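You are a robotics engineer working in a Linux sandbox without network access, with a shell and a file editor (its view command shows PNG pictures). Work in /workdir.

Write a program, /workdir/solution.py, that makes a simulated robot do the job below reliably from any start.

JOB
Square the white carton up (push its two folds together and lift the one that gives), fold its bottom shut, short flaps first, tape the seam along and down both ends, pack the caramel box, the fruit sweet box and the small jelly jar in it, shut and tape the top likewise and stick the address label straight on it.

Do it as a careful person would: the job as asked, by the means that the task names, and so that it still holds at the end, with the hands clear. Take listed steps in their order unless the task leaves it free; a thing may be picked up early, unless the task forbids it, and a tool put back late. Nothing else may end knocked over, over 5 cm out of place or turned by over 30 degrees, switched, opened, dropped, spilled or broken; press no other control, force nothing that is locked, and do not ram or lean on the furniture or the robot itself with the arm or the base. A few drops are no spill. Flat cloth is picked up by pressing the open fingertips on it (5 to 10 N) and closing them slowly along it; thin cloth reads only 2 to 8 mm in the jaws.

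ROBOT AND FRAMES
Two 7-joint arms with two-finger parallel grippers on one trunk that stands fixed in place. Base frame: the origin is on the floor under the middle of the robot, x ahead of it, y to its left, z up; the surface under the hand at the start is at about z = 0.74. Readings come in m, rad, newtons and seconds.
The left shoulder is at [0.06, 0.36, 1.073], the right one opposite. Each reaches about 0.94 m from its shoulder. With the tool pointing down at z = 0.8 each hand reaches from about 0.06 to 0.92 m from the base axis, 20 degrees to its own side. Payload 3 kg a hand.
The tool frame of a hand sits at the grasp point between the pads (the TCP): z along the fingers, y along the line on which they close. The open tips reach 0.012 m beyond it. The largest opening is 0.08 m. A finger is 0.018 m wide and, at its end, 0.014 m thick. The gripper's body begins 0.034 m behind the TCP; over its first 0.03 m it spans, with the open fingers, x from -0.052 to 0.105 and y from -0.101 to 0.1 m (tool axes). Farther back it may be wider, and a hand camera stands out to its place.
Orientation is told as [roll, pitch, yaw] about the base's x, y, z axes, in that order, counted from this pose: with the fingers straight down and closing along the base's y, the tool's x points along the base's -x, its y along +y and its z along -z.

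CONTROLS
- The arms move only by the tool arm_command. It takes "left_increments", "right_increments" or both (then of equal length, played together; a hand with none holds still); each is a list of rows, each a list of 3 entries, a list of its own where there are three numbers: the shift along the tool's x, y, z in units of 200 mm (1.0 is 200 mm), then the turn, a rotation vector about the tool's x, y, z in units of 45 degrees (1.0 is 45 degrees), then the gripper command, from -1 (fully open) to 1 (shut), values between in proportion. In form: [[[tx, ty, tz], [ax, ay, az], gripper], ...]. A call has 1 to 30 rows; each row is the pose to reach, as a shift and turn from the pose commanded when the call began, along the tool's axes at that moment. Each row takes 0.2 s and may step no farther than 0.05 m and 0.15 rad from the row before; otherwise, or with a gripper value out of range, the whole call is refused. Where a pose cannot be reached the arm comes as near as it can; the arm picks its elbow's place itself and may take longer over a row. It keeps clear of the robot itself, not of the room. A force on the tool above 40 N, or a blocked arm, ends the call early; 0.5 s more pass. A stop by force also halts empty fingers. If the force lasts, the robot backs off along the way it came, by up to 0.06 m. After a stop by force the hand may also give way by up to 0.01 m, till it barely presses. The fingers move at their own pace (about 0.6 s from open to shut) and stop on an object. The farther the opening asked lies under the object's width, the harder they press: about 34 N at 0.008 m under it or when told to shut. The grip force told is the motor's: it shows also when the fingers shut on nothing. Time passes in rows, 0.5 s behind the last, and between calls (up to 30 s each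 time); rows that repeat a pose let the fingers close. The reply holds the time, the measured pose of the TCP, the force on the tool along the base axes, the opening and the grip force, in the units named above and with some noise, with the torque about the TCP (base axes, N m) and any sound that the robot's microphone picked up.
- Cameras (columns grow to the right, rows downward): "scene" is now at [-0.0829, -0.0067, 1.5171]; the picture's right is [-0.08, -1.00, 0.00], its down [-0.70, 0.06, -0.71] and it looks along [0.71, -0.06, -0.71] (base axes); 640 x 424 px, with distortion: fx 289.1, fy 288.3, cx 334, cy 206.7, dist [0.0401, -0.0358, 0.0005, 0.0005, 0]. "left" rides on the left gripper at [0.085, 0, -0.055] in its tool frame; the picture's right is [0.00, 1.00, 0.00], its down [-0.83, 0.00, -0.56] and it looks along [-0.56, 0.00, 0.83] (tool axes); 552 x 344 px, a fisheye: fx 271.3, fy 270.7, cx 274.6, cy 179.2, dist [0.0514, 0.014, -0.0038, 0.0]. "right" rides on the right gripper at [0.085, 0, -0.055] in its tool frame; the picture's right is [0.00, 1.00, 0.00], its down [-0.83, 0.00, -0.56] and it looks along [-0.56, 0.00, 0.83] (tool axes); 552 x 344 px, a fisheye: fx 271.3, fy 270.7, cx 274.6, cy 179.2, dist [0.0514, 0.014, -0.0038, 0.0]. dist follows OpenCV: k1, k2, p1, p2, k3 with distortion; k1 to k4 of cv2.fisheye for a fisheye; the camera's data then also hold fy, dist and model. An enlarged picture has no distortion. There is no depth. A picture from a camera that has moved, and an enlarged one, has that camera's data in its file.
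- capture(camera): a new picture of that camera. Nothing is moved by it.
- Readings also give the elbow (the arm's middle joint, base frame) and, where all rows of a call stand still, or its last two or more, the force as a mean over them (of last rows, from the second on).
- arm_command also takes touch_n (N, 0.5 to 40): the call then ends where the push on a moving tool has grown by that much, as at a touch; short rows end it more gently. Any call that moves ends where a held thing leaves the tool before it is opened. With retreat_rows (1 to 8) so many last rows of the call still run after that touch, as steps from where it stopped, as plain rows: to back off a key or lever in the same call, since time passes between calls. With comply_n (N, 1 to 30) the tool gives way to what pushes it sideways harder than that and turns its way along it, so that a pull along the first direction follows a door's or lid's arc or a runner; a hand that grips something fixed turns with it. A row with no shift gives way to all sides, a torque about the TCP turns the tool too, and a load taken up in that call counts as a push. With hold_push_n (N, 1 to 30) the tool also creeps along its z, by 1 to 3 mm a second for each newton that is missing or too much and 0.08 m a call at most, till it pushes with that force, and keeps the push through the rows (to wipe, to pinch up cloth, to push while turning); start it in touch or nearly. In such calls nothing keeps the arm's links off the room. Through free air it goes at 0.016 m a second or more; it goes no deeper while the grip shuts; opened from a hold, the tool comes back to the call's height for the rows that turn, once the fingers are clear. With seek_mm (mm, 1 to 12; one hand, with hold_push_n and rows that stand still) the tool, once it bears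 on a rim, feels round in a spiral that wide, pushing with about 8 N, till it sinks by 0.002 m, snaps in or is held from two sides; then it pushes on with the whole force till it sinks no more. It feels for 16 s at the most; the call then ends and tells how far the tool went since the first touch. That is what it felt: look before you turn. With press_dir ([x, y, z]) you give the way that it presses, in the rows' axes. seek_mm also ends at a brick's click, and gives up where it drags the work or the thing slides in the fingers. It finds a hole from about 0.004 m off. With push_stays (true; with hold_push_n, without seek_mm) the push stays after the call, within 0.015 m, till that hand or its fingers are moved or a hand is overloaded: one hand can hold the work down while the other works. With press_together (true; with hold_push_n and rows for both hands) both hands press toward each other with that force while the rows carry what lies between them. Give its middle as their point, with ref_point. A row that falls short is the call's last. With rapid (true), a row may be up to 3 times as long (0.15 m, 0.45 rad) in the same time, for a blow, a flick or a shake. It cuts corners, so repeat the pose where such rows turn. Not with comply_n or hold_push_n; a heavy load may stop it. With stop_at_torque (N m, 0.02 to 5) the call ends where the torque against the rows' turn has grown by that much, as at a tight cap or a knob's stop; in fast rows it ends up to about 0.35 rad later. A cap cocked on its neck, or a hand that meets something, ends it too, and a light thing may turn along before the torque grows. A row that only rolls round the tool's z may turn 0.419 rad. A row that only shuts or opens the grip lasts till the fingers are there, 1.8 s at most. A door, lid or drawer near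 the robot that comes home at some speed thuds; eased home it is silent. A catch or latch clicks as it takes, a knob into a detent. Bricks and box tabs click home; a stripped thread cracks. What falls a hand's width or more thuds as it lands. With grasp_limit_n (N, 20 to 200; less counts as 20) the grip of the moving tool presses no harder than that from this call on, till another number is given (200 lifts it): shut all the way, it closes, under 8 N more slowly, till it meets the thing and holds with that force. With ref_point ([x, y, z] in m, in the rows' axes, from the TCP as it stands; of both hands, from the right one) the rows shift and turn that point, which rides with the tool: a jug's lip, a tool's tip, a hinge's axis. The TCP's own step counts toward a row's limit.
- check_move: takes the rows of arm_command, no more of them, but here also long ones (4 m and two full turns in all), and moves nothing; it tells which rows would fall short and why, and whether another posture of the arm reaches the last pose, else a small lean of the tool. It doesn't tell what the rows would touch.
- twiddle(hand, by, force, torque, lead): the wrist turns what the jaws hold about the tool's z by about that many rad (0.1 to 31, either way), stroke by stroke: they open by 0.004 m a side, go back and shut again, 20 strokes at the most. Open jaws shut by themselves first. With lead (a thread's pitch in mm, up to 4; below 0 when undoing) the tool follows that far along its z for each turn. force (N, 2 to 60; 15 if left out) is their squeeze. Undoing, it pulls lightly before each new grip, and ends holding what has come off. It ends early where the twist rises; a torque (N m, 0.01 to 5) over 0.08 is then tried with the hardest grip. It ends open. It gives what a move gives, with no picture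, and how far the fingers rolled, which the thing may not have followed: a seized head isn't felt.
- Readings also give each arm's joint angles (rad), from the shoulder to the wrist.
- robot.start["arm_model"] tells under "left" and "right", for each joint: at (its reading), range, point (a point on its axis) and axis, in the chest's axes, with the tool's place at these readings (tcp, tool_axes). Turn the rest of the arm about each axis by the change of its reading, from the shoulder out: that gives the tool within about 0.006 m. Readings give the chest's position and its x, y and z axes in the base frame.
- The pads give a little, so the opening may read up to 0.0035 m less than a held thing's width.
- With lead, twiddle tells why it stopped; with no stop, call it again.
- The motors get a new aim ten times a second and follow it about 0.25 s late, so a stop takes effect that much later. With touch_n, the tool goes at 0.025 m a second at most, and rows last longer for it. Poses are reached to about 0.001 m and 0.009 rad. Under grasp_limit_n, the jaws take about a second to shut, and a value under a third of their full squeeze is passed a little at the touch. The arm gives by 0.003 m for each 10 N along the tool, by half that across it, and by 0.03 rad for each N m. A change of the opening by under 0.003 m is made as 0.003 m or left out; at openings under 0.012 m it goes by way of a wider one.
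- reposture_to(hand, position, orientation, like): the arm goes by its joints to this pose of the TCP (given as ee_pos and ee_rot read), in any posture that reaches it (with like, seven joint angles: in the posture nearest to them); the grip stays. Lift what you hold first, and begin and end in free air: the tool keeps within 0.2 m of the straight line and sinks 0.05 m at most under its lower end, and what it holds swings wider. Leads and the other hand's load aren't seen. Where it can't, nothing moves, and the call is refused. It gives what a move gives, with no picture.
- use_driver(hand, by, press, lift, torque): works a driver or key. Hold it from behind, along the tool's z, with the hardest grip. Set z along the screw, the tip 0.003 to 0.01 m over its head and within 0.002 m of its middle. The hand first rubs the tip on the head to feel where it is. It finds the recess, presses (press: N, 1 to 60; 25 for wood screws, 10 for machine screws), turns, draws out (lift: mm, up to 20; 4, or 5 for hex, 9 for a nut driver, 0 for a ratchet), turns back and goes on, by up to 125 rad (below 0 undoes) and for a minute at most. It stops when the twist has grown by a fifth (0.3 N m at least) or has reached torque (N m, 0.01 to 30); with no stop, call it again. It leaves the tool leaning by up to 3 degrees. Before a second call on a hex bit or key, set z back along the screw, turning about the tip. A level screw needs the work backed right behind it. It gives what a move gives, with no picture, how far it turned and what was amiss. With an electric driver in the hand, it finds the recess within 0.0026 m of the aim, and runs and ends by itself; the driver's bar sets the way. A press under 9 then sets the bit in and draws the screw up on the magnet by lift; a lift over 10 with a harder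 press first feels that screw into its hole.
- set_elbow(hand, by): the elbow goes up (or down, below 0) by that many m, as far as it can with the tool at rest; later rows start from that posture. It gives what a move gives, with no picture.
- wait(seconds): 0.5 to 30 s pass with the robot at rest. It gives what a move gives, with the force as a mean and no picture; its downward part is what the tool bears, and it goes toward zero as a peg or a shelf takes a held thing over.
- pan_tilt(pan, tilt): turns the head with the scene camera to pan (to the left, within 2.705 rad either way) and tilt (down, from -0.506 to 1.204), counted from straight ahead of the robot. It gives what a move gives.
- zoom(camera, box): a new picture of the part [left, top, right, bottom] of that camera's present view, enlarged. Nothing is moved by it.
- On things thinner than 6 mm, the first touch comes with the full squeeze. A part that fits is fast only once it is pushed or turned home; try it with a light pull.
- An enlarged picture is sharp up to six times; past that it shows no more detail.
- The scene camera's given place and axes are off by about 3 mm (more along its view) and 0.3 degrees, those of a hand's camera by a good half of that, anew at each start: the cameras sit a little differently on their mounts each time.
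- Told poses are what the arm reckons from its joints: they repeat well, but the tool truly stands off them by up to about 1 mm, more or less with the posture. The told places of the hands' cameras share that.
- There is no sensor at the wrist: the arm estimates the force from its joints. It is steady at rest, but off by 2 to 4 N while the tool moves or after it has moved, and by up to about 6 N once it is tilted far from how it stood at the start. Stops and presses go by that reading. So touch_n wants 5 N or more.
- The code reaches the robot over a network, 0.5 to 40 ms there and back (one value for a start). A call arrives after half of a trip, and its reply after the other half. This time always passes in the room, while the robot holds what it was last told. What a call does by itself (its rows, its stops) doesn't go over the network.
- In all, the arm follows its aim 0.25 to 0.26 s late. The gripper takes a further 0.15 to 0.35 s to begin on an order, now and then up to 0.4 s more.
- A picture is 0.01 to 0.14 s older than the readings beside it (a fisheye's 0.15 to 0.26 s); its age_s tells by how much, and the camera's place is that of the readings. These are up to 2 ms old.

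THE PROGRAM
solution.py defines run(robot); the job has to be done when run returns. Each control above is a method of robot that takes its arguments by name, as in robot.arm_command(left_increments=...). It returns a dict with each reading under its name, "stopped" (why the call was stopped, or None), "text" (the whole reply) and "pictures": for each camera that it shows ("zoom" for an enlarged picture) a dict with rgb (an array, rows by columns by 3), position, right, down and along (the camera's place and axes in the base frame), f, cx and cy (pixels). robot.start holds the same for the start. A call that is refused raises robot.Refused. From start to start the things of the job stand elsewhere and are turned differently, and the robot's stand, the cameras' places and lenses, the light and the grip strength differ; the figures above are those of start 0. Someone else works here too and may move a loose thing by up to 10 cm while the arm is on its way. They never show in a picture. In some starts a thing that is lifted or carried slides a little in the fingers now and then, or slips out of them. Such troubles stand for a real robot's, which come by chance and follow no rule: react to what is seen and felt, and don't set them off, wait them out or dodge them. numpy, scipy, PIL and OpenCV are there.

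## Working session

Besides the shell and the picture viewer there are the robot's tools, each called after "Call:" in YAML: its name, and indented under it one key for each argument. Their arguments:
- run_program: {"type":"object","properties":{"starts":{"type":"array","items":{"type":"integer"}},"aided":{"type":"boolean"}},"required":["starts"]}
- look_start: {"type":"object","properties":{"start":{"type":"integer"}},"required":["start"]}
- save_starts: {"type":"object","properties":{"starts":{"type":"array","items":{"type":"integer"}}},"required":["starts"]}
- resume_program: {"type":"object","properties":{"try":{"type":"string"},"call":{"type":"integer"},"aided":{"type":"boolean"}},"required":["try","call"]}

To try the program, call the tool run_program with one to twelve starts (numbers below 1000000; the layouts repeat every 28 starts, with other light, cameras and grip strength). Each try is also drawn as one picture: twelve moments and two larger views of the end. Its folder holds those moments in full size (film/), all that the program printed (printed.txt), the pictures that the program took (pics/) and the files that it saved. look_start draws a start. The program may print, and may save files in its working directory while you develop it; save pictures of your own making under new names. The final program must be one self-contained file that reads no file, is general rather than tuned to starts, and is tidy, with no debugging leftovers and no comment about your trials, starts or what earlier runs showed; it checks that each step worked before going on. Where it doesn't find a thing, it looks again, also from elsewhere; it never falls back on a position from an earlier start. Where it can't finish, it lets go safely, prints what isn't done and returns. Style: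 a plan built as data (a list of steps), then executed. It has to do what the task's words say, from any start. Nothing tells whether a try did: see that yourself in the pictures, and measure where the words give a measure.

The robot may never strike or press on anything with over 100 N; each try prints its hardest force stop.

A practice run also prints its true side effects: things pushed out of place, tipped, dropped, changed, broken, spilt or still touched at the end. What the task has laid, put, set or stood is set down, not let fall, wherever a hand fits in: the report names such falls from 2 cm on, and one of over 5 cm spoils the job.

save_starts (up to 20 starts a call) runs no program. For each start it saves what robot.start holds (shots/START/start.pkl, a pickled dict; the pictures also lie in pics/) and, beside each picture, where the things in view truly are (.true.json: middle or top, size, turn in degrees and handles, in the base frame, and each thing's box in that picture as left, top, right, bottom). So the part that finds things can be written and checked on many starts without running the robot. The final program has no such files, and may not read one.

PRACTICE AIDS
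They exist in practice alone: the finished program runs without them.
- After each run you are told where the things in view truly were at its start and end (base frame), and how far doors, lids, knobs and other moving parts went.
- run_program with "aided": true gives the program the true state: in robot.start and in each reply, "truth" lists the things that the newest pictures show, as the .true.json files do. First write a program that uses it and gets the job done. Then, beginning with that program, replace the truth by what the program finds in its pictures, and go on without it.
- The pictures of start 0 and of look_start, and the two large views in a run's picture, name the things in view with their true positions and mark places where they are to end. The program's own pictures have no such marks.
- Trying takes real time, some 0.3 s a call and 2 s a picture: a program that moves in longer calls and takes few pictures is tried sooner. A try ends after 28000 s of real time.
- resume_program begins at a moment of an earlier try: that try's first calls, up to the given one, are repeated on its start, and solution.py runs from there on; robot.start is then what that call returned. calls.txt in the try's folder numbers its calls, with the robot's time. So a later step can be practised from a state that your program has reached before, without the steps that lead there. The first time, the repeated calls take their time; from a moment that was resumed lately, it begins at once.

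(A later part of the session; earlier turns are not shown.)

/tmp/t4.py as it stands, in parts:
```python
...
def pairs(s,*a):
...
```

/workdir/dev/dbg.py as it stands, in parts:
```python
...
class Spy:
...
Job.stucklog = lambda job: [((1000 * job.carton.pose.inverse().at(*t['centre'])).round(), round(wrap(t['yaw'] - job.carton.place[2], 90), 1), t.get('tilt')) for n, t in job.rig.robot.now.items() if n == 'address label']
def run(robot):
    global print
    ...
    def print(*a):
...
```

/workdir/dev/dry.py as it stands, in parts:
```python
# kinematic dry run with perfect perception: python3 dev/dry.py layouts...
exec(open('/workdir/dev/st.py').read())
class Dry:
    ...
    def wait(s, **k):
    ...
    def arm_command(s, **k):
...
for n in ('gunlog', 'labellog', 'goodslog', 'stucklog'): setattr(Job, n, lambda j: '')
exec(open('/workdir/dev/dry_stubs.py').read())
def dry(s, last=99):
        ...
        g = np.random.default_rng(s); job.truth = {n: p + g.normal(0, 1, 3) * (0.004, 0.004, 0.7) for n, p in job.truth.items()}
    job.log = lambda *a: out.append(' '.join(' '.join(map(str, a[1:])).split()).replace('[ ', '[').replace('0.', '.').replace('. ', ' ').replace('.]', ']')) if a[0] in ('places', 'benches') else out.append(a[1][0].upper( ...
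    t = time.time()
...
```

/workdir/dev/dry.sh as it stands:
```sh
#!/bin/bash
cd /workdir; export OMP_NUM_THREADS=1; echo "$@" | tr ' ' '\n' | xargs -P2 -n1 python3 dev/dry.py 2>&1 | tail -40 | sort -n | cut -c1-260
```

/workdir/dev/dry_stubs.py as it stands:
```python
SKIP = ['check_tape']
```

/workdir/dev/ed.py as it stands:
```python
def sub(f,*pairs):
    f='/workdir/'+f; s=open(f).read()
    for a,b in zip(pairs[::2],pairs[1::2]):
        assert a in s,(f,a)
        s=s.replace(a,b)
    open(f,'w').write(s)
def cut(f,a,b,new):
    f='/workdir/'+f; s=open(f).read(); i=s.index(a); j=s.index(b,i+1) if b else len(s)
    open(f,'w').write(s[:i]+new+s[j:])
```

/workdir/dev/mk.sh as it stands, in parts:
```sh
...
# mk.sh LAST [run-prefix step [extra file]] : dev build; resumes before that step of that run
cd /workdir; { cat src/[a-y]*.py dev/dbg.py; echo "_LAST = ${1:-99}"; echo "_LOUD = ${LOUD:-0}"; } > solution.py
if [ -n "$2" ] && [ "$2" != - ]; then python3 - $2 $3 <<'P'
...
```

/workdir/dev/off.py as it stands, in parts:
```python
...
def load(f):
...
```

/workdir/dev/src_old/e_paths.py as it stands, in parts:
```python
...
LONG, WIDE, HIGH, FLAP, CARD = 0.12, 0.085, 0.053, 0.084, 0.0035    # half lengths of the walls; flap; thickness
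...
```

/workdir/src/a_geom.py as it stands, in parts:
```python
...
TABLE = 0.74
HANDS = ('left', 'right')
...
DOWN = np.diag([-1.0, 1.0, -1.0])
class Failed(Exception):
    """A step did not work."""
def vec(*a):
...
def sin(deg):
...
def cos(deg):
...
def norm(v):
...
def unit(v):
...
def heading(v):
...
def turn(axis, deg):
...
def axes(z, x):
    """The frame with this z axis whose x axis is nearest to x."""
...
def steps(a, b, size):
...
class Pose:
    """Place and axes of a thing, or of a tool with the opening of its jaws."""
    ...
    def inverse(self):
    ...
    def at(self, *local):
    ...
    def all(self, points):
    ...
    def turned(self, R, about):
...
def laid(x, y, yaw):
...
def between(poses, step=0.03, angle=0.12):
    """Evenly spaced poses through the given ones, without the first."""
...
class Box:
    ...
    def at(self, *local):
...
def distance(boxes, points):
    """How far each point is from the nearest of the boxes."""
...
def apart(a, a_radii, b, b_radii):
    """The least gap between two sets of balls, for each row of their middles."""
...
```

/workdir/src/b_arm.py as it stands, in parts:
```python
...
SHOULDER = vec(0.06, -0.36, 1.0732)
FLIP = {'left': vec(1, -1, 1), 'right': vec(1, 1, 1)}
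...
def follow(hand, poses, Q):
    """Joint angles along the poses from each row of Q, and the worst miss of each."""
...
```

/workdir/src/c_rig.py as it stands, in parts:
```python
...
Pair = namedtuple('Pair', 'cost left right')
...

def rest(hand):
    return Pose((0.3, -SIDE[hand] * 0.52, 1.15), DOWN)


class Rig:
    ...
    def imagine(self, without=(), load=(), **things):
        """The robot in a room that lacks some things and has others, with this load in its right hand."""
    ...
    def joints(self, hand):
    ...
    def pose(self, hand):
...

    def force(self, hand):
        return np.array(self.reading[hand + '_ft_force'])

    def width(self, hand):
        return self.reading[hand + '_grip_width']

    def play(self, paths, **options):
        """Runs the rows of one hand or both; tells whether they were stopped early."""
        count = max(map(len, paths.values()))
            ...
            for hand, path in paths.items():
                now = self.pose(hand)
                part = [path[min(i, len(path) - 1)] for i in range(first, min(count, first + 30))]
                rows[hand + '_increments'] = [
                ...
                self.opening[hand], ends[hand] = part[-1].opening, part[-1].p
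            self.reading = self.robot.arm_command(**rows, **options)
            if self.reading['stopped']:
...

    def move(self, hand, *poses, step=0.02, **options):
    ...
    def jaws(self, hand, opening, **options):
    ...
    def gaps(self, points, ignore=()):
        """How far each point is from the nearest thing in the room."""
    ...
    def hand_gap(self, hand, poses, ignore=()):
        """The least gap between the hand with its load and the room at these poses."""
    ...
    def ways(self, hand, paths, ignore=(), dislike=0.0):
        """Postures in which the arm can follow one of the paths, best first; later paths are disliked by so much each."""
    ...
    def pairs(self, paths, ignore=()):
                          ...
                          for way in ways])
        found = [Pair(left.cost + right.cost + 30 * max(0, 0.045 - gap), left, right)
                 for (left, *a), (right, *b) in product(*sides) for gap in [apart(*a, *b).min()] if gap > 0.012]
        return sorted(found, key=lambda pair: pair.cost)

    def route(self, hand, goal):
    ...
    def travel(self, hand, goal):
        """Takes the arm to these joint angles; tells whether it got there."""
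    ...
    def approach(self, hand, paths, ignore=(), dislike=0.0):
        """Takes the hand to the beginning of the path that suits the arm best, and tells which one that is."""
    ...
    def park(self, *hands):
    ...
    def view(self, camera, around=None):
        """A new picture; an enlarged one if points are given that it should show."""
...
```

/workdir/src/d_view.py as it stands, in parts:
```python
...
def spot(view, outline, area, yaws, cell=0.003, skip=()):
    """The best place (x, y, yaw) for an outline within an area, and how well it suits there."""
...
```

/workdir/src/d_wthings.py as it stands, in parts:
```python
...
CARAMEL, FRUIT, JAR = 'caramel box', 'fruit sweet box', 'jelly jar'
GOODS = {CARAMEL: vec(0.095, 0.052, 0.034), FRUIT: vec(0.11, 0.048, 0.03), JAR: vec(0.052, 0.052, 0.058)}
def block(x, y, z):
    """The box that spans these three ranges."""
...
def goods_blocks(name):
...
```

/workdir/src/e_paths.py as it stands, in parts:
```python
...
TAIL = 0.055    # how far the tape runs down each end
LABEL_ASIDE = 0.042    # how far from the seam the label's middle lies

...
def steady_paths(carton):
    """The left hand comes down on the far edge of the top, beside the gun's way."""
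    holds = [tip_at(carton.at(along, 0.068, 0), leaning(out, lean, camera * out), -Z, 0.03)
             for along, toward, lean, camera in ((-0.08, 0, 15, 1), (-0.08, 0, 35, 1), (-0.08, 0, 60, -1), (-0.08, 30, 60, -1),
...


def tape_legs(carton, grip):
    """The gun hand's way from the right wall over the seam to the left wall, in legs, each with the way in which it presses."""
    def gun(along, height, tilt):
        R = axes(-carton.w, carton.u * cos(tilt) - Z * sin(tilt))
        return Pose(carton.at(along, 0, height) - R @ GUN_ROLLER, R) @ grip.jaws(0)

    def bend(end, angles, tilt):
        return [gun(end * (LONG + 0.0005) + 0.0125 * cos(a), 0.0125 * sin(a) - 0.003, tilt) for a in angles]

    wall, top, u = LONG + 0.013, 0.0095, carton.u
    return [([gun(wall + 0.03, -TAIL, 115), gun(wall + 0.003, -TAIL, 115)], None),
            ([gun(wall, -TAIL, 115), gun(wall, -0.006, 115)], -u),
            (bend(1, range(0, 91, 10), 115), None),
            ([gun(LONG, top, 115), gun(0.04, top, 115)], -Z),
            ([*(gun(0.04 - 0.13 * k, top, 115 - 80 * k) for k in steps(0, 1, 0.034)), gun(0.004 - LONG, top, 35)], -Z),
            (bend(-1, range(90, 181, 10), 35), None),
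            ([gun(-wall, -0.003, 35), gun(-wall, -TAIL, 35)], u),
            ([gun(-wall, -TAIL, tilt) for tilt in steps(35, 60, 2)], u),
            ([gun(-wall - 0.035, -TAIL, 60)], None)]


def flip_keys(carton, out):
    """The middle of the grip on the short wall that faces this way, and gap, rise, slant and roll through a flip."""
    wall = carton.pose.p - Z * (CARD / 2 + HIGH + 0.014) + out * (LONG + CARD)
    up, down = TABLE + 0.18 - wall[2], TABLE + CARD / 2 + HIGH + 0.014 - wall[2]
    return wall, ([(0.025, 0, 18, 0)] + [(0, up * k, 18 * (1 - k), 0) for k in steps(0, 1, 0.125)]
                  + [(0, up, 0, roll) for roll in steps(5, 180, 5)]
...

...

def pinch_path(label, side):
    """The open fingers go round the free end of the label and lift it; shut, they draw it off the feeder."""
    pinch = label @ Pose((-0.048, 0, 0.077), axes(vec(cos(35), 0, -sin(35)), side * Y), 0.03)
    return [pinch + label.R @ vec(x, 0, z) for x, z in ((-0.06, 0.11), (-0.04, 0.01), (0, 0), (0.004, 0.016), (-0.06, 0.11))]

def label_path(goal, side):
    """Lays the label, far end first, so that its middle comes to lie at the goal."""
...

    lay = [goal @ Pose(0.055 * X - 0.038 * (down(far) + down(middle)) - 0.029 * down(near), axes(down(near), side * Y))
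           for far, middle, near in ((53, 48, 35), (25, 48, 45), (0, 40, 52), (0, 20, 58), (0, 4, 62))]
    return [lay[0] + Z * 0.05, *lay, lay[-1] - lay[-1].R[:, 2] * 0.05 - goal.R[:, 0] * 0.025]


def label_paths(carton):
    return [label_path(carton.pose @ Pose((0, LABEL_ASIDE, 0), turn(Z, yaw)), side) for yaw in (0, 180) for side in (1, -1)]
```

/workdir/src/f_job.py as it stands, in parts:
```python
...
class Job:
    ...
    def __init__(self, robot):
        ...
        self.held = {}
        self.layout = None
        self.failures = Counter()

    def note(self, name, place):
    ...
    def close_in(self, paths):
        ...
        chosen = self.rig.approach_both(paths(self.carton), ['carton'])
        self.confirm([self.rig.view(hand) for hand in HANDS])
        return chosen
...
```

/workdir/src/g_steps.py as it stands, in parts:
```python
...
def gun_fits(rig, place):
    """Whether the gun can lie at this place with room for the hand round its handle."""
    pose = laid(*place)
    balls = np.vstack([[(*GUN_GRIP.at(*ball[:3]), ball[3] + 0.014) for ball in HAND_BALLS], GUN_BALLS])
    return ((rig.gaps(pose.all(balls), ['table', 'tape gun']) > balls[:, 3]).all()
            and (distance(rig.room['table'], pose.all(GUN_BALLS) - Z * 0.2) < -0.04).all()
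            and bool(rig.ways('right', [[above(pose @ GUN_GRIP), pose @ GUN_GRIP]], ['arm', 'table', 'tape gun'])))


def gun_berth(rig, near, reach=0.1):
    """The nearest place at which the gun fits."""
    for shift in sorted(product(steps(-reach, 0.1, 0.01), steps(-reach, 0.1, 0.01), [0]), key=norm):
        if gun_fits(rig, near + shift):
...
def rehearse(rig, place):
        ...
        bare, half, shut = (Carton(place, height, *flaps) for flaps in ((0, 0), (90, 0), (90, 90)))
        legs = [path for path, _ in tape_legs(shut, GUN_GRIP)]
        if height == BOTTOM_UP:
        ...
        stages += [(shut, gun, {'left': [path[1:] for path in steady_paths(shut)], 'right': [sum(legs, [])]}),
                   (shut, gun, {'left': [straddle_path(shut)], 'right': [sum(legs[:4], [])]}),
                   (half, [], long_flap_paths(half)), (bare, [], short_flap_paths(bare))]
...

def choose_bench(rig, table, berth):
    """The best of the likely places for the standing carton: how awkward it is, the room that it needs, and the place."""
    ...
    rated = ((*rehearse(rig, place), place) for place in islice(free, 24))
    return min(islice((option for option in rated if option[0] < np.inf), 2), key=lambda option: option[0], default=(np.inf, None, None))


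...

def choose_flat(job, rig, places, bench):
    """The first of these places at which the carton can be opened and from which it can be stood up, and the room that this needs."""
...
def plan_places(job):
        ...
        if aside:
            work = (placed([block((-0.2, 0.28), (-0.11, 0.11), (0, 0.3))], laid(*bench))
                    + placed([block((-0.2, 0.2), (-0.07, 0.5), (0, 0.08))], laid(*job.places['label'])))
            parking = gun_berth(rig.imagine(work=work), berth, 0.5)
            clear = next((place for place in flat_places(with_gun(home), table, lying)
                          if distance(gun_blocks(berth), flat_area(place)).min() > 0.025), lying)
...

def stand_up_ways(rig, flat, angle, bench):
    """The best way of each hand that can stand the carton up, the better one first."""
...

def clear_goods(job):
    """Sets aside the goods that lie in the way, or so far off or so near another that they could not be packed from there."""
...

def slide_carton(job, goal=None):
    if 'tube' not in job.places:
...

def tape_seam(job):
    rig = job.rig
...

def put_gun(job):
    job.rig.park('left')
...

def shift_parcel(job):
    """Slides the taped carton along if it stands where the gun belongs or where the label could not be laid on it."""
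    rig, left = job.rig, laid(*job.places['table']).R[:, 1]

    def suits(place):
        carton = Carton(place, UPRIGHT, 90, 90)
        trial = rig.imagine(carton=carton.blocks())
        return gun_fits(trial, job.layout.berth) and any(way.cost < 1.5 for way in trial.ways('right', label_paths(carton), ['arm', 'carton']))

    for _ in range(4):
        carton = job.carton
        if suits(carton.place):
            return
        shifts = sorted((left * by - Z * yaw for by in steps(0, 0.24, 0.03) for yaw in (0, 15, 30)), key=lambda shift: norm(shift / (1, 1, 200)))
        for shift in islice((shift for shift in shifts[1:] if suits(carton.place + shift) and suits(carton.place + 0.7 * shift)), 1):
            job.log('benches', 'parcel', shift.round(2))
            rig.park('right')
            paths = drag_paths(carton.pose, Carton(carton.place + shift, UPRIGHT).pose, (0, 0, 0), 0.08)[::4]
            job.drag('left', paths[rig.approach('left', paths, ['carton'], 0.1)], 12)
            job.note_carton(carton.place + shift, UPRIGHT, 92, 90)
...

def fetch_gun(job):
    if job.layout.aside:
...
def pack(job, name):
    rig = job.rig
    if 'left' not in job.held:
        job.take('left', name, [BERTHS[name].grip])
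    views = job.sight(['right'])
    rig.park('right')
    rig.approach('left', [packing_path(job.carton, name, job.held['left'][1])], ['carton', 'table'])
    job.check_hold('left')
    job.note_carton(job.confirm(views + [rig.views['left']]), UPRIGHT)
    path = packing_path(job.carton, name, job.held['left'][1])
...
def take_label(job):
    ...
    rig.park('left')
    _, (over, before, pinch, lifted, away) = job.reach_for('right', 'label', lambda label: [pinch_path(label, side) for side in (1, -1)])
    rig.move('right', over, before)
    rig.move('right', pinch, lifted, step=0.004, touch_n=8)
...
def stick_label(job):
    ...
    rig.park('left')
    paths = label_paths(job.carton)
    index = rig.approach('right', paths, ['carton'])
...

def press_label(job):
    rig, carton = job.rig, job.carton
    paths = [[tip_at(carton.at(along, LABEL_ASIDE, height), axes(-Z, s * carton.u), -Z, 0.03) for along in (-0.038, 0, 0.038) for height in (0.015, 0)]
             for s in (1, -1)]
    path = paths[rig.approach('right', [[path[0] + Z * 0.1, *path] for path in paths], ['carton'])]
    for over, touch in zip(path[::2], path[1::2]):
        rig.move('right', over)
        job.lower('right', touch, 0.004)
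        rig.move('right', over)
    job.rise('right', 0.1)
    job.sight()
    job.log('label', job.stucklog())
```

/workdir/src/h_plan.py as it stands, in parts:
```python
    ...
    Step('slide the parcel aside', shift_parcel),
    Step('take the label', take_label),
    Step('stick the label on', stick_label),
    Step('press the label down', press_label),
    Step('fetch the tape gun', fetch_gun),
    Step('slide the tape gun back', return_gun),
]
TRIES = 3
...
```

View /workdir/view/m.png

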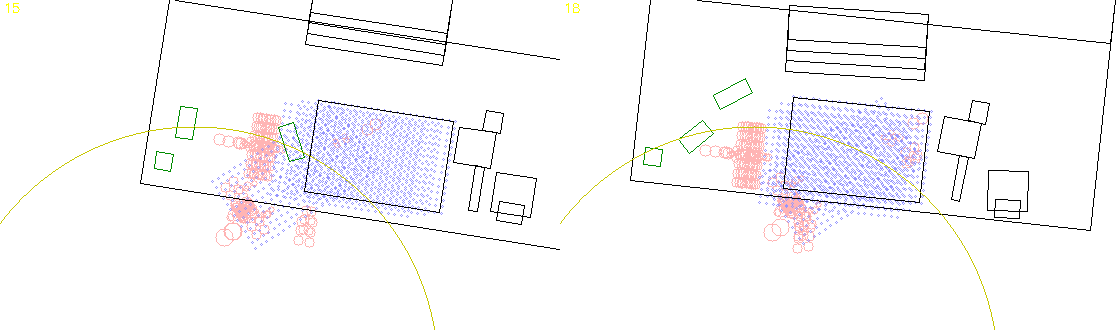

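```bash
cd /workdir && export OMP_NUM_THREADS=1 && python3 - <<'E'
exec(open('dev/ed.py').read())
cut('src/g_steps.py','def clear_goods(','def slide_carton(','''def lies_free(job, name, place, margin):
    """Whether one of the goods at this place is so far from the room needed for the work."""
    needed = job.layout.needed
    return (distance(placed(goods_blocks(name), laid(*place)), needed[:, :3]) > needed[:, 3] + margin).all()


def shift_goods(job, name, suits):
    """Moves one of the goods to a free spot that suits: if possible one from which it can be packed."""
    rig, table, (length, width, _) = job.rig, laid(*job.places['table']), GOODS[name] / 2

    def remoteness(spot):
        beyond = norm(spot[:2] - (SHOULDER * FLIP['left'])[:2]) - (0.84 if name == JAR else 0.755)
        return (beyond > 0) * (1 + 10 * beyond + abs(spot[2]) / 45) + norm((spot - table.at(0 if name == JAR else -0.4, 0.8, 0))[:2])

    spots = [vec(*table.at(x, y, 0)[:2], heading(table.R[:, 0]) + yaw)
             for x, y, yaw in product(steps(-0.31, 0.1, 0.025), steps(0.1, 0.64, 0.025), (0, 45, -45, 90))]
    spots = list(islice((spot for spot in sorted(spots, key=remoteness) if suits(spot)
                         and rig.gaps(footprint(spot, (-length, length), (-width, width)), ['table', name]).min() > 0.05), 12))
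    job.log('spots', name, len(spots), spots[:1])
    if not spots:
        raise Failed('there is no room to set the %s aside' % name)
    if 'left' not in job.held:
        slants = product((0, 22, -22, 45), (0,) if name == JAR else (0, 12, -12))
        grips = [goods_grip(name, pitch, roll, offset, play)
                 for pitch, roll in sorted(slants, key=lambda s: abs(s[0]) + 4 * abs(s[1])) for play in (0.02, 0.01)
                 for offset in ((0,) if name == JAR else (0, 0.025, -0.025))]
        job.take('left', name, grips, 0.02, (0,) if name == JAR else (0, 28, -28))
    job.put('left', [spot + (0, 0, flip) for spot in spots for flip in (0, 180)])


def clear_goods(job):
    for name in (JAR, CARAMEL, FRUIT):
        if name not in job.rig.room or not lies_free(job, name, job.places[name], 0.02):
            shift_goods(job, name, lambda spot: lies_free(job, name, spot, 0.03))


''')
sub('src/g_steps.py',"""    if 'left' not in job.held:
        job.take('left', name, [BERTHS[name].grip])
""","""    if 'left' not in job.held:
        grips = [BERTHS[name].grip.turned(turn(Z, spin), 0) for spin in range(0, 360, LOADS[name].period)]
        paths = [[above(grip), grip, grip + 0.015 * X] for grip in map(laid(*job.places[name]).__matmul__, grips)]
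        if not rig.ways('left', paths, ['arm', name], 1):
            shift_goods(job, name, lambda spot: norm((spot - job.carton.place)[:2]) > 0.3)
        job.take('left', name, [BERTHS[name].grip])
""",
"""            work = (placed([block((-0.2, 0.28), (-0.11, 0.11), (0, 0.3))], laid(*bench))
                    + placed([block((-0.2, 0.2), (-0.07, 0.5), (0, 0.08))], laid(*job.places['label'])))
            parking = gun_berth(rig.imagine(work=work), berth, 0.5)
""","""            work = (placed([block((-0.2, 0.28), (-0.11, 0.11), (0, 0.3))], laid(*bench))
                    + placed([block((-0.3, 0.3), (-0.05, 0.5), (0, 0.02))], laid(*home)))
            parking = gun_berth(rig.imagine(work=work), berth, 0.4, (0, 40, -40, 80))
""",
"""def gun_berth(rig, near, reach=0.1):""","""def gun_berth(rig, near, reach=0.1, yaws=(0,)):""",
"""sorted(product(steps(-reach, 0.1, 0.01), steps(-reach, 0.1, 0.01), [0]), key=norm)""",
"""sorted(product(steps(-reach, reach, 0.01), steps(-reach, reach, 0.01), yaws), key=lambda shift: norm(shift / vec(1, 1, 150)))""",
"""rig.ways('right', [[above(pose @ GUN_GRIP), pose @ GUN_GRIP]], ['arm', 'table', 'tape gun'])""",
"""rig.ways('right', [[above(pose @ GUN_GRIP) + 0.02 * X, pose @ GUN_GRIP + 0.02 * X, pose @ GUN_GRIP]], ['arm', 'table', 'tape gun'])""",
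"trial.ways('right', label_paths(carton), ['arm', 'carton']))","trial.ways('right', label_paths(carton, PINCHES[0]), ['arm', 'carton']))",
"""    _, (over, before, pinch, lifted, away) = job.reach_for('right', 'label', lambda label: [pinch_path(label, side) for side in (1, -1)])
""","""    styles = [style for style in PINCHES if any(way.cost < 1.5 for way in rig.ways('right', label_paths(job.carton, style), ['carton']))]
    index, (over, before, pinch, lifted, away) = job.reach_for('right', 'label', lambda label: [pinch_path(label, style) for style in styles], 0.2)
    job.pinch = styles[index]
    job.log('benches', job.pinch)
""","paths = label_paths(job.carton)","paths = label_paths(job.carton, job.pinch)")
cut('src/g_steps.py','def shift_parcel(','def fetch_gun(','''def shift_parcel(job):
    """Slides the taped carton to the left if it stands where the gun belongs."""
    rig, left = job.rig, laid(*job.places['table']).R[:, 1]
    for _ in range(4):
        carton = job.carton
        by = next((by for by in steps(0, 0.3, 0.02)
                   if gun_fits(rig.imagine(carton=Carton(carton.place + left * by, UPRIGHT, 90, 90).blocks()), job.layout.berth)), 0)
        if not by:
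            return
        job.log('benches', 'parcel', round(by, 2))
        rig.park('right')
        paths = drag_paths(carton.pose, carton.pose + left * (by + 0.025), (0, 0, 0), 0.08)[::4]
        job.drag('left', paths[rig.approach('left', paths, ['carton'], 0.1)], 12)
        job.note_carton(carton.place + left * (by + 0.025), UPRIGHT, 92, 90)
        job.sight(['left'])
    raise Failed('the carton does not slide along')


''')
cut('src/g_steps.py','def press_label(',"    job.sight()\n    job.log('label'",'''def press_label(job):
    rig, carton = job.rig, job.carton
    rig.park('right')
    paths = [[tip_at(carton.at(along, LABEL_ASIDE, height), axes(-Z, s * carton.u), -Z, 0.03) for along in (-0.038, 0, 0.038) for height in (0.015, 0)]
             for s in (1, -1)]
    path = paths[rig.approach('left', [[path[0] + Z * 0.1, *path] for path in paths], ['carton'])]
    for over, touch in zip(path[::2], path[1::2]):
        rig.move('left', over)
        job.lower('left', touch, 0.004)
        rig.move('left', over)
    job.rise('left', 0.1)
''')
sub('src/e_paths.py','''def pinch_path(label, side):''','''# Ways to pinch the label: the side on which the hand's camera is, and how far the hand is turned in the plane of its pads.
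PINCHES = [(side, swivel) for swivel in (0, 30, -30, 50) for side in (1, -1)]


def pinching(slope, style):
    """Tool axes with which the label runs down from the pads at this slope."""
    return axes(vec(cos(slope), 0, -sin(slope)), style[0] * Y) @ turn(Y, style[1])


def pinch_path(label, style):''',"axes(vec(cos(35), 0, -sin(35)), side * Y), 0.03)","pinching(35, style), 0.03)",
"def label_path(goal, side)","def label_path(goal, style)","axes(down(near), side * Y))","pinching(near, style))",
"lay[-1] - lay[-1].R[:, 2] * 0.05 - goal.R[:, 0] * 0.025]","lay[-1] - goal.R @ (0.05 * down(62) + 0.025 * X)]",
"def label_paths(carton):","def label_paths(carton, style):","turn(Z, yaw)), side) for yaw in (0, 180) for side in (1, -1)]","turn(Z, yaw)), style) for yaw in (0, 180)]")
sub('src/f_job.py',"        self.layout = None\n","        self.layout = None\n        self.pinch = None\n")
sub('src/h_plan.py',"""    Step('fetch the tape gun', fetch_gun),
    Step('slide the tape gun back', return_gun),
""","","""    Step('take the label'""","""    Step('fetch the tape gun', fetch_gun),
    Step('slide the tape gun back', return_gun),
    Step('take the label'""")
E
timeout 570 dev/dry.sh 2 4 5 8 11 14 15 17 18 22 27 12
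```

```text
2 inf 9.7 1.2 right .6 [-.01 .09  ] [-.04 .05  ] [.58 .02 -57 ] [ .07] [.15 -.23] (choose wh 18s) J C F FAILED set the tape gun aside: the right arm finds no way there ['carry_gun', 'put', 'approach'] #74 23s
4 12.4 12.8 .9 left .5 [-.01 .05  ] [-.01 .02  ] [.69 .09 -53 ] [ ] [.04 -.28] (choose wh 75s) J FAILED set the goods aside: the left arm finds no way there ['shift_goods', 'put', 'approach'] #12 77s
5 inf 1.2 1.0 left .7 [-.01 .06  ] [-.01 - -8 ] [.64 .11 -57 ] [ .03] [.08 -.35] (choose wh 29s) C F parcel .1 (-1, 30) #469 50s
8 9.6 9.6 .8 right .6 [-.03 .09  ] [.58 .08 -53 ] [ .07] (choose wh 32s) C F (1, 30) #405 51s
11 inf 9.6 .8 right .6 [-.01 .06  ] [-.01 .06  ] [.58 .03 -53 ] [ .02] [.13 -.16] C parcel .06 (1, 30) #444 34s
12 inf 9.7 .9 left 1.2 [-.02 .08  ] [-.06 .01  ] [.61 .09 -53 ] [-.03 .06] [.17 -.23] (choose wh 33s) J C parcel .12 (1, 30) #477 54s
14 9.7 9.6 .8 right .6 [-.02 .09  ] [.57 .06 -57 ] [ .07] (choose wh 27s) C F (1, 30) #418 46s
15 11.6 11.6 .7 left .5 [-.01 .1  ] [.66 .04 -57 ] [.03 .06] (choose wh 22s) J FAILED set the goods aside: the left arm finds no way there ['shift_goods', 'put', 'approach'] #13 23s
17 12.9 12.9 .7 left .5 [-.01 .07  ] [.68 .05 -53 ] [ .04] (choose wh 26s) C F J (1, 0) #433 44s
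18 12.2 12.2 1.2 left .8 [-.04 .07  ] [.67 .08 -57 ] [ .04] (choose wh 20s) J C F (1, 30) #433 39s
22 9.7 9.7 .8 right .6 [-.01 .09  ] [.59 .05 -57 ] [.03 .06] (choose wh 25s) J C F (1, 30) #426 46s
27 12.1 12.1 1.2 left .8 [- .11 -8 ] [.68 .09 -57 ] [ .01] (choose wh 21s) J FAILED set the goods aside: the left arm finds no way there ['shift_goods', 'put', 'approach'] #13 22s
```

```bash
cd /workdir && export OMP_NUM_THREADS=1 && python3 - <<'E'
exec(open('dev/ed.py').read())
cut('src/g_steps.py','def choose_flat(','def stand_up_ways(','''def choose_flat(rig, table, lying, bench):
    """The best of the near places for opening the carton: how awkward it is, the room that it needs, and the place."""
    def rated():
        free = (place for place in flat_places(rig, table, lying)
                if rig.hand_gap('right', opening_paths(laid(*place))['right'][0], ['table']) > 0.03)
        for place in islice(free, 0, 90, 3):
            for pair in rig.pairs(opening_paths(laid(*place)))[:1]:
                for cost, hand, way in stand_up_ways(rig, laid(*place), 90, bench)[:1]:
                    yield (pair.cost + cost + 8 * norm((place - lying) / (1, 1, 100)),
                           np.vstack([swept(rig, left=pair.left), swept(rig, **{hand: way})]), place)

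    return cheapest(islice(rated(), 6))


def lay_out(job, aside):
    """The places for the work, with the gun left near its own place or set aside, and how awkward they are."""
    table, lying, home = laid(*job.places['table']), job.places['flat carton'], job.places['tape gun']
    rig = job.rig.imagine([*GOODS, 'flat carton', 'tape gun'])

    def with_gun(place):
        return rig.imagine(**{'tape gun': gun_blocks(place)})

    clear, berth = lying, gun_berth(rig, home)
    cost, needed, bench = choose_bench(rig if aside else with_gun(berth), table, berth)
    if bench is None:
        return np.inf, None
    parking = berth
    if aside:
        work = (placed([block((-0.2, 0.28), (-0.11, 0.11), (0, 0.3))], laid(*bench))
                + placed([block((-0.3, 0.3), (-0.05, 0.5), (0, 0.02))], laid(*home)))
        parking = gun_berth(rig.imagine(work=work), berth, 0.4, (0, 40, -40, 80))
        clear = next((place for place in flat_places(with_gun(home), table, lying)
                      if distance(gun_blocks(berth), flat_area(place)).min() > 0.025), lying)
    further, more, flat = choose_flat(with_gun(parking if aside else home), table, clear, bench)
    job.log('benches', round(cost, 1), round(further, 1))
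    if flat is None:
        return np.inf, None
    points = np.vstack([*map(flat_area, (lying, (lying + flat) / 2, clear, flat)), footprint(bench, (-0.24, 0.2), (-0.12, 0.12))])
    return cost + further + 2 * aside, Layout(clear, flat, bench, home, berth, parking, aside,
                                              np.vstack([needed, more, np.insert(points, 3, 0, axis=1)]))


def plan_places(job):
    options = [lay_out(job, False)]
    if options[0][0] > 16:
        options.append(lay_out(job, True))
    job.layout = cheapest(options)[1]
    if job.layout is None:
        raise Failed('there is no place where both arms can work on the carton')
    job.log('places', job.layoutlog())


''')
sub('src/g_steps.py',"""    return min(islice((option for option in rated if option[0] < np.inf), 2), key=lambda option: option[0], default=(np.inf, None, None))
""","""    return cheapest(islice((option for option in rated if option[0] < np.inf), 2))
""","def choose_bench(","""def cheapest(options):
    return min(options, key=lambda option: option[0], default=(np.inf, None, None))


def choose_bench(""",
"""    pose = laid(*place)
    balls = np.vstack([[(*GUN""","""    pose, grip = laid(*place), laid(*place) @ GUN_GRIP
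    balls = np.vstack([[(*GUN""",
"""bool(rig.ways('right', [[above(pose @ GUN_GRIP) + 0.02 * X, pose @ GUN_GRIP + 0.02 * X, pose @ GUN_GRIP]], ['arm', 'table', 'tape gun'])))""",
"""bool(rig.imagine(['tape gun'], carried(GUN_BALLS, GUN_GRIP)).ways('right', [[above(grip), grip, grip + 0.01 * X]], ['arm', 'table'])))""",
"slants = product((0, 22, -22, 45), (0,) if name == JAR else (0, 12, -12))","slants = product((-22, 22, 45), [0]) if name == JAR else product((0, 22, -22, 45), (0, 12, -12))",
"""[spot + (0, 0, flip) for spot in spots for flip in (0, 180)]""","""[spot + (0, 0, spin) for spot in spots for spin in range(0, 360, LOADS[name].period)]""",
".min() > 0.05), 12))",".min() > 0.05), 0, 60, 5))")
sub('dev/dbg.py',"def run(robot):","""def _layoutlog(job):
    l = job.layout; lying = job.places['flat carton']
    return ' '.join(map(str, [(l.clear - lying).round(2) if l.aside else '', (l.flat - lying).round(2), l.bench.round(2), (l.berth - l.home)[:2].round(2), (l.parking - l.berth).round(2) if l.aside else '']))
Job.layoutlog = _layoutlog
def run(robot):""")
sub('dev/dry.py',".replace('0.', '.')","")
E
timeout 575 dev/dry.sh 2 4 15 27 1 3 6 7 9 10 13 16 19 20 21 23 24 25 26
```

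```text
1 9.7 1.4 [-0.01 0.08 0 ] [-0.01 0.08 0 ] [0.58 0.06 -57 ] [-0.02 0.06] [0.19 -0.15 0 ] (choose wh 17s) J C F parcel 0.04 (1, 30) #478 41s
2 9.7 2.0 [-0.01 0.09 0 ] [-0.02 0.01 0 ] [0.58 0.02 -57 ] [0 0.07] [0.16 -0.23 0 ] (choose wh 20s) J C F parcel 0.14 (1, 30) #478 41s
3 9.6 1.4 [-0.01 0.09 0 ] [-0.01 0.09 0 ] [0.56 0.02 -57 ] [0 0.07] [0.16 -0.17 0 ] (choose wh 17s) J C F parcel 0.08 (1, 30) #474 38s
4 12.4 inf 12.8 1.7 [-0.01 0.05 0 ] [-0.01 0.01 0 ] [0.69 0.09 -53 ] [0 0] [0.04 -0.28 0 ] (choose wh 38s) J C (1, 30) #443 57s
6 9.6 2.3 [-0.02 0.14 0 ] [0.58 0.04 -53 ] [0 0.01] (choose wh 19s) J C F (1, 30) #405 38s
7 9.9 2.2 [-0.04 0.08 0 ] [0.63 0.09 -53 ] [0.02 0.03] (choose wh 22s) J C F (1, 30) #431 41s
9 9.6 2.2 [-0.03 0.11 0 ] [0.58 0.04 -53 ] [0.02 0.04] (choose wh 18s) C F J FAILED pack the jelly jar: the left arm finds no way there ['shift_goods', 'take', 'reach_for', 'approach'] #252 30s
10 9.7 1.8 [-0.03 0.06 0 ] [0.6 0.06 -53 ] [0.01 0.04] (choose wh 19s) J C (1, 0) #416 38s
13 9.7 2.2 [-0.02 0.09 0 ] [0.62 0.09 -53 ] [0 0.07] (choose wh 20s) J C F (1, 30) #428 38s
15 11.6 2.1 [-0.01 0.1 0 ] [0.66 0.04 -57 ] [0.03 0.06] J F C (1, 0) #425 34s
16 9.7 2.2 [-0.06 0.11 0 ] [0.6 0.04 -57 ] [0 0] (choose wh 18s) C (1, 30) #391 35s
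19 10.1 2.3 [-0.04 0.09 0 ] [0.61 0.11 -57 ] [0 0.07] (choose wh 21s) C F (1, 30) #410 39s
20 9.6 1.3 [-0 0.02 0 ] [0.57 0.03 -57 ] [0 0] (choose wh 17s) C F J FAILED pack the jelly jar: the left arm finds no way there ['shift_goods', 'take', 'reach_for', 'approach'] #236 28s
21 9.6 2.0 [-0.01 0.07 0 ] [-0.02 0.01 0 ] [0.59 0.05 -53 ] [-0.03 0.06] [0.16 -0.24 0 ] (choose wh 21s) F parcel 0.12 (1, 30) #460 41s
23 9.7 2.6 [-0.04 0.09 0 ] [0.6 0.09 -53 ] [0 0.01] (choose wh 20s) J C F (1, 0) #403 37s
24 10.2 2.1 [-0 0.1 0 ] [0.63 0.05 -57 ] [0 0.07] (choose wh 16s) C F J FAILED pack the jelly jar: the left arm finds no way there ['shift_goods', 'take', 'reach_for', 'approach'] #259 28s
25 9.8 3.1 [-0.06 0.11 0 ] [0.61 0.1 -53 ] [0 0] (choose wh 22s) J C F (1, 0) #407 40s
26 9.9 1.7 [-0.01 0.08 0 ] [-0.02 0.04 0 ] [0.62 0.08 -57 ] [-0.03 0.06] [0.17 -0.23 0 ] (choose wh 22s) parcel 0.02 (1, 30) #452 40s
27 12.1 3.3 [0.01 0.11 -8 ] [0.68 0.09 -57 ] [0 0.01] (choose wh 15s) J C F (1, 30) #417 31s
```

```bash
cd /workdir && export OMP_NUM_THREADS=1 && python3 - <<'E'
exec(open('dev/ed.py').read())
cut('src/g_steps.py','def clear_goods(','def slide_carton(','''def packable(rig, name, place):
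    """Whether one of the goods can be taken from this place with the grip that it is packed with."""
    grips = [laid(*(place + Z * spin)) @ BERTHS[name].grip for spin in range(0, 360, LOADS[name].period)]
    return bool(rig.ways('left', [[above(grip), grip, grip + 0.01 * X] for grip in grips], ['arm', name], 1))


def clear_goods(job):
    """Sets aside the goods that lie in the way or could not be packed from where they lie."""
    for name in (JAR, CARAMEL, FRUIT):
        later = job.rig.imagine(['flat carton'], carton=Carton(job.layout.bench, UPRIGHT).blocks())
        if not (name in later.room and lies_free(job, name, job.places[name], 0.02) and packable(later, name, job.places[name])):
            shift_goods(job, name, lambda spot: lies_free(job, name, spot, 0.03))


''')
cut('src/g_steps.py',"        grips = [BERTHS[name].grip.turned","            shift_goods(job, name, lambda spot: norm","        if not packable(rig, name, job.places[name]):\n")
E
cat > /tmp/x.py <<'E'
def extra(job):
    rig=job.rig; h='right'
    P=Pose((0.56,-0.55,TABLE+0.012),DOWN,0)
    rig.approach(h,[[P+Z*0.13]],['table'])
    job.lower(h,P,0.004,6)
    def show(t): print(t,round(1000*rig.pose(h).p[2],2),rig.force(h).round(1))
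    show('touch')
    def raw(dz): rig.reading=rig.robot.arm_command(right_increments=[[[0,0,dz/0.2],[0,0,0],1]]*4)
    for dz in (0,0,0.003,0,0,0.001,0,-0.001):
        raw(dz); show(dz)
    raw(0.003); show(0.003); rig.reading=rig.robot.wait(seconds=2); show('wait')
E
LOUD=1 dev/mk.sh -1 - - /tmp/x.py
```

```text
(no output)
```

Call:
run_program:
  starts: [0]
  aided: true

```text
start 0: the program ran to its end; ended at 28 s after 15 calls; force stops 0; side effects: none; picture: runs/056_start0/film.png
truly, at the start (base frame, m): white carton middle [0.647, 0.03, 0.742], turned -77.0 degrees; caramel box middle [0.574, 0.294, 0.757], turned -132.0 degrees; white carton inside top [0.601, 0.019, 0.828], turned -77.0 degrees; fruit sweet box middle [0.681, 0.316, 0.755], turned -108.0 degrees; small jelly jar middle [0.833, 0.338, 0.769], turned -159.0 degrees; address label middle [0.706, -0.485, 0.815], turned -97.0 degrees; white carton back bottom flap middle [0.59, -0.157, 0.752], turned to 0.0 degrees (shut 90.0, open 0.0); white carton back wall middle [0.684, -0.136, 0.752], turned to 178.0 degrees (shut 90.0, open 0.0); red tape gun middle [0.697, -0.328, 0.769], turned 4.0 degrees; white carton back top flap middle [0.778, -0.115, 0.752], turned to 0.0 degrees (shut 90.0, open 0.0); white carton front bottom flap middle [0.553, 0.009, 0.742], turned to 0.0 degrees (shut 90.0, open 0.0); white carton left bottom flap middle [0.549, 0.044, 0.749], turned to 0.0 degrees (shut 90.0, open 0.0); white carton left wall middle [0.639, 0.064, 0.749], turned to 2.0 degrees (shut 90.0, open 0.0); white carton front top flap middle [0.741, 0.051, 0.742], turned to 0.0 degrees (shut 90.0, open 0.0); white carton left top flap middle [0.729, 0.084,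 0.749], turned to 0.0 degrees (shut 90.0, open 0.0); label feeder middle [0.732, -0.488, 0.777], turned -97.0 degrees
truly, at the end (base frame, m): white carton middle [0.647, 0.03, 0.742], turned -77.0 degrees; caramel box middle [0.574, 0.294, 0.757], turned -132.0 degrees; white carton inside top [0.601, 0.019, 0.828], turned -77.0 degrees; fruit sweet box middle [0.681, 0.316, 0.755], turned -108.0 degrees; small jelly jar middle [0.833, 0.338, 0.769], turned -159.0 degrees; address label middle [0.706, -0.485, 0.815], turned -97.0 degrees; label feeder middle [0.732, -0.488, 0.777], turned -97.0 degrees; red tape gun middle [0.697, -0.328, 0.769], turned 4.0 degrees; white carton left bottom flap middle [0.549, 0.044, 0.749], turned to 0.0 degrees (shut 90.0, open 0.0); white carton left wall middle [0.639, 0.064, 0.749], turned to 2.0 degrees (shut 90.0, open 0.0); white carton front bottom flap middle [0.553, 0.009, 0.742], turned to 0.0 degrees (shut 90.0, open 0.0); white carton back bottom flap middle [0.59, -0.157, 0.752], turned to 0.0 degrees (shut 90.0, open 0.0); white carton left top flap middle [0.729, 0.084, 0.749], turned to 0.0 degrees (shut 90.0, open 0.0); white carton back wall middle [0.684, -0.136, 0.752], turned to 178.0 degrees (shut 90.0, open 0.0); white carton front top flap middle [0.741, 0.051, 0.742], turned to 0.0 degrees (shut 90.0, open 0.0)
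truly, parts that move: white carton back bottom flap turns from 90 (shut) to 0 (open) degrees: 0 at the start, 0 to 0 on the way, 0 at the end; white carton back wall turns from 90 (shut) to 0 (open) degrees: 178 at the start, 178 to 178 on the way, 178 at the end; white carton back top flap turns from 90 (shut) to 0 (open) degrees: 0 at the start, 0 to 0 on the way, 0 at the end; white carton front bottom flap turns from 90 (shut) to 0 (open) degrees: 0 at the start, 0 to 0 on the way, 0 at the end; white carton left bottom flap turns from 90 (shut) to 0 (open) degrees: 0 at the start, 0 to 0 on the way, 0 at the end; white carton left wall turns from 90 (shut) to 0 (open) degrees: 2 at the start, 2 to 2 on the way, 2 at the end; white carton front top flap turns from 90 (shut) to 0 (open) degrees: 0 at the start, 0 to 0 on the way, 0 at the end; white carton left top flap turns from 90 (shut) to 0 (open) degrees: 0 at the start, 0 to 0 on the way, 0 at the end
touch 752.4 [-0.1 -0.1  0.3]
0 752.3 [ 0.1 -0.1  0.2]
0 752.3 [ 0.  -0.2  0.3]
0.003 752.2 [-2.6  0.3  7. ]
0 752.2 [-2.4  0.4  7. ]
0 752.2 [-2.3  0.1  7. ]
0.001 752.2 [-3.3  0.4  9.5]
0 752.2 [-3.2  0.5  9.6]
-0.001 752.2 [-2.5  0.2  7.3]
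0.003 752.2 [-5.   1.  14.1]
wait 752.2 [-4.9  0.8 14.2]
END #15 real 21
```

```bash
cd /workdir && export OMP_NUM_THREADS=1 && python3 - <<'E'
exec(open('dev/ed.py').read())
sub('src/c_rig.py','''    def play(self, paths, **options):
        """Runs the rows of one hand or both; tells whether they were stopped early."""''','''    def play(self, paths, aimed=None, **options):
        """Runs the rows of one hand or both; tells whether they were stopped early.

        A hand that bears on something keeps its push, unless the pose at which it was last aimed is given.
        """''',"""                now = self.pose(hand)
                part""","""                now = aimed or self.pose(hand)
                part""","""            self.reading = self.robot.arm_command(""","""            aimed = aimed and part[-1]
            self.reading = self.robot.arm_command(""","""    def force(self, hand):
        return np.array(self.reading[hand + '_ft_force'])
""","""    def force(self, hand):
        return np.array(self.reading[hand + '_ft_force'])

    def torque(self, hand):
        return np.array(self.reading[hand + '_torque'])
""")
cut('src/e_paths.py','def tape_legs(','def flip_keys(','''def tape_legs(carton, grip):
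    """The gun hand's way: to the right wall, up it, on to the top, along the seam, down the left wall to the cut, and off."""
    def gun(along, height, tilt, facing=None):
        roller, R = carton.at(along, 0, height), axes(-carton.w, carton.u * cos(tilt) - Z * sin(tilt))
        hand = Pose(roller - R @ GUN_ROLLER, R) @ grip.jaws(0)
        if facing is None:
            return hand
        way = -carton.u * cos(facing) - Z * sin(facing)
        lever = np.cross(roller - hand.p, way) @ carton.w
        force = ROLLER_TORQUE / max(abs(lever), 0.07)
        return hand.turned(turn(carton.w, TWIST_GIVE * lever * force), hand.p) + way * PUSH_GIVE * force

    def bend(end, angles, tilt):
        return [gun(end * (LONG + 0.0005) + 0.0125 * cos(a), 0.0125 * sin(a) - 0.001, tilt, a) for a in angles]

    wall, top = LONG + 0.013, 0.0115
    return [[gun(wall + 0.03, -TAIL, 115), gun(wall + 0.006, -TAIL, 115)],
            [gun(wall, -TAIL, 115, 0), *bend(1, range(0, 91, 10), 115), gun(0.11, top, 115, 90)],
            [gun(0.11, top, 115, 90), gun(0.04, top, 115, 90), gun(0.04, top, 115)],
            [*(gun(0.04 - 0.13 * k, top, 115 - 80 * k, 90) for k in steps(0, 1, 0.034)),
             *bend(-1, range(90, 181, 10), 35), gun(-wall, -0.008, 35, 180)],
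            [gun(-wall, -0.008, 35, 180), *(gun(-wall, -TAIL, tilt, 180) for tilt in steps(35, 60, 2))],
            [gun(-wall - 0.035, -TAIL, 60)]]


''')
sub('src/e_paths.py',"LABEL_ASIDE = 0.042 ","""ROLLER_TORQUE = 0.6    # what the wrist bears while the roller presses the tape on
PUSH_GIVE, TWIST_GIVE = 0.0004, 2.5    # how far arm and grip yield: m for each N, degrees for each N m
LABEL_ASIDE = 0.042 ""","leaning(out, lean, camera * out), -Z, 0.03)","leaning(out, lean, camera * out), -Z, 0.045)")
cut('src/g_steps.py','def tape_seam(','def put_gun(','''def bear(job, aimed, pose, way):
    """Brings the roller to bear as it should; tells how far beyond the pose that is along this way."""
    rig, depth = job.rig, 0
    axis = unit(np.cross(way, pose.R @ GUN_GRIP.inverse().at(*GUN_ROLLER)))
    for _ in range(7):
        goal = pose + way * depth
        rig.play({'right': between([aimed, goal], 0.003) + [goal] * 2}, aimed)
        lack = ROLLER_TORQUE - rig.torque('right') @ axis
        job.log('bear', depth, job.gunlog())
        if abs(lack) < 0.15:
            return depth
        aimed, depth = goal, depth + 0.007 * lack
    raise Failed('the roller does not find the carton')


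def roll(job, path):
    if job.rig.play({'right': between(path, 0.005)}, path[0], touch_n=20):
        raise Failed('the tape gun is caught')
    job.log('rolled', job.gunlog())


def change_hold(job, ahead):
    """Moves the left hand from the seam to where the right arm does not meet it on the path ahead."""
    rig, paths = job.rig, steady_paths(job.carton)
    job.rise('left', 0.05)
    theirs = rig.balls('right', follow('right', between([rig.pose('right'), *ahead]), rig.joints('right')[None])[0][0, ::2])
    rated = [(way.cost + crowding(apart(*theirs, *rig.balls('left', way.track[-1:], way.opening))), way)
             for way in rig.ways('left', paths, ['carton'])]
    for cost, way in sorted(rated, key=lambda option: option[0])[:24:2]:
        if cost < np.inf and rig.travel('left', way.track[0]):
            rig.jaws('left', way.opening)
            job.log('steady', way.index, round(cost, 1), apart(*theirs, *rig.balls('left', follow('left', paths[way.index], rig.joints('left')[None])[0][0, -1:])).min())
            return hold_down(job, paths[way.index], 25)
    raise Failed('the left hand finds no hold')


def tape_seam(job):
    rig = job.rig
    job.sight(['left'])
    carton, grip = job.carton, job.held['right'][1]
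    legs, u = tape_legs(carton, grip), carton.u
    rig.park('left')
    pairs = rig.imagine([], rig.load['right'], carton=Carton(carton.place, carton.height, 90, 90).blocks()).pairs(
        {'left': [path[1:] for path in steady_paths(carton)], 'right': [sum(legs, [])]}, ['carton'])
    if not any(rig.travel('right', pair.right.track[0]) for pair in pairs[:20:5]):
        raise Failed('the arms find no way to tape the carton')
    job.check_hold('right')
    rig.approach('left', [straddle_path(carton)], ['carton'])
    job.confirm([rig.view('left'), rig.view('scene')])
    hold_down(job, straddle_path(carton), 18)
    job.note_carton(carton.place, carton.height, 92, 90)
    job.log('held', job.gunlog())
    rig.move('right', *legs[0], step=0.004)
    carton = Carton(carton.place - u * bear(job, rig.pose('right'), legs[1][0], -u), carton.height)
    legs = tape_legs(carton, grip)
    roll(job, legs[1])
    depth = bear(job, legs[1][-1], legs[2][0], -Z)
    roll(job, [pose - Z * depth for pose in legs[2]])
    legs = tape_legs(Carton(carton.place + u * depth / np.tan(np.radians(65)), carton.height), grip + X * depth / sin(65))
    change_hold(job, sum(legs[3:], []))
    roll(job, [rig.pose('right'), *legs[3]])
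    depth = bear(job, legs[3][-1], legs[4][0], u)
    roll(job, [pose + u * depth for pose in legs[4]])
    rig.move('right', *legs[5], step=0.004)
    job.rise('left', 0.05)


''')
sub('src/c_rig.py',"""        found = [Pair(left.cost + right.cost + 30 * max(0, 0.045 - gap), left, right)
                 for (left, *a), (right, *b) in product(*sides) for gap in [apart(*a, *b).min()] if gap > 0.012]
        return sorted(found, key=lambda pair: pair.cost)
""","""        found = [Pair(left.cost + right.cost + crowding(apart(*a, *b)), left, right) for (left, *a), (right, *b) in product(*sides)]
        return sorted((pair for pair in found if pair.cost < np.inf), key=lambda pair: pair.cost)
""","def rest(hand):",'''def crowding(gaps):
    """How awkward it is for the arms to work with these gaps between them."""
    return 40 * max(0, 0.04 - gaps.min()) if gaps.min() > 0.012 else np.inf


def rest(hand):''')
sub('src/f_job.py',"self.confirm([self.rig.view(hand) for hand in HANDS])","self.confirm([self.rig.view(camera) for camera in (*HANDS, 'scene')])")
open('dev/dry_stubs.py','a').write("def bear(job, aimed, pose, way): job.rig.play({'right': between([aimed, pose])}, aimed); return 0\n")
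E
dev/dry.sh 9 20 && dev/mk.sh 99
```

```text
                                     ~~~^^^^^^^^^^^^^^^^^^^^^^^^^^^^^^^^^^^^
                                     ~~~^^^^^^^^^^^^^^^^^^^^^^^^^^^^^^^^^^^^
         ~~~~~~~~~~~^^^^^^^^^^^^^^^^^^^^^^
         ~~~~~~~~~~~^^^^^^^^^^^^^^^^^^^^^^
    for s in map(int, sys.argv[1:]): dry(s, int(os.environ.get('LAST', 99)))
    for s in map(int, sys.argv[1:]): dry(s, int(os.environ.get('LAST', 99)))
    try: step.action(job, *step.arguments)
    try: step.action(job, *step.arguments)
  File "/workdir/dev/dry.py", line 48, in dry
  File "/workdir/dev/dry.py", line 48, in dry
  File "/workdir/dev/dry.py", line 54, in <module>
  File "/workdir/dev/dry.py", line 54, in <module>
  File "<string>", line 1324, in rehearse
  File "<string>", line 1324, in rehearse
  File "<string>", line 1345, in cheapest
  File "<string>", line 1345, in cheapest
  File "<string>", line 1356, in <genexpr>
  File "<string>", line 1356, in <genexpr>
  File "<string>", line 1357, in <genexpr>
  File "<string>", line 1357, in <genexpr>
  File "<string>", line 1357, in choose_bench
  File "<string>", line 1357, in choose_bench
  File "<string>", line 1397, in lay_out
  File "<string>", line 1397, in lay_out
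  File "<string>", line 1417, in plan_places
  File "<string>", line 1417, in plan_places
Traceback (most recent call last):
Traceback (most recent call last):
ValueError: too many values to unpack (expected 2)
ValueError: too many values to unpack (expected 2)
```

```bash
cd /workdir && export OMP_NUM_THREADS=1 && python3 - <<'E'
exec(open('dev/ed.py').read())
sub('src/e_paths.py',"gun(end * (LONG + 0.0005) + 0.0125 * cos(a), 0.0125 * sin(a) - 0.001, tilt, a)","gun(end * (LONG - 0.0015) + 0.0175 * cos(a), 0.0175 * sin(a) - 0.005, tilt, a)","wall, top = LONG + 0.013, 0.0115","wall, top = LONG + CARD + 0.0125, 0.0125")
sub('src/g_steps.py',"legs = [path for path, _ in tape_legs(shut, GUN_GRIP)]","legs = tape_legs(shut, GUN_GRIP)","sum(legs[:4], [])","sum(legs[:3], [])")
sub('dev/dry.sh',"| tail -40 | sort -n","| grep -v '^    ' | tail -40 | sort -un")
E
dev/dry.sh 9 20 && dev/mk.sh 99
```

```text
9 9.6 2.2 [-0.03 0.11 0 ] [0.58 0.04 -53 ] [0.02 0.04] (choose wh 18s) J C F (1, 30) #427 38s
20 9.6 1.3 [-0 0.02 0 ] [0.57 0.03 -57 ] [0 0] (choose wh 18s) J C F (1, 0) #395 37s
```

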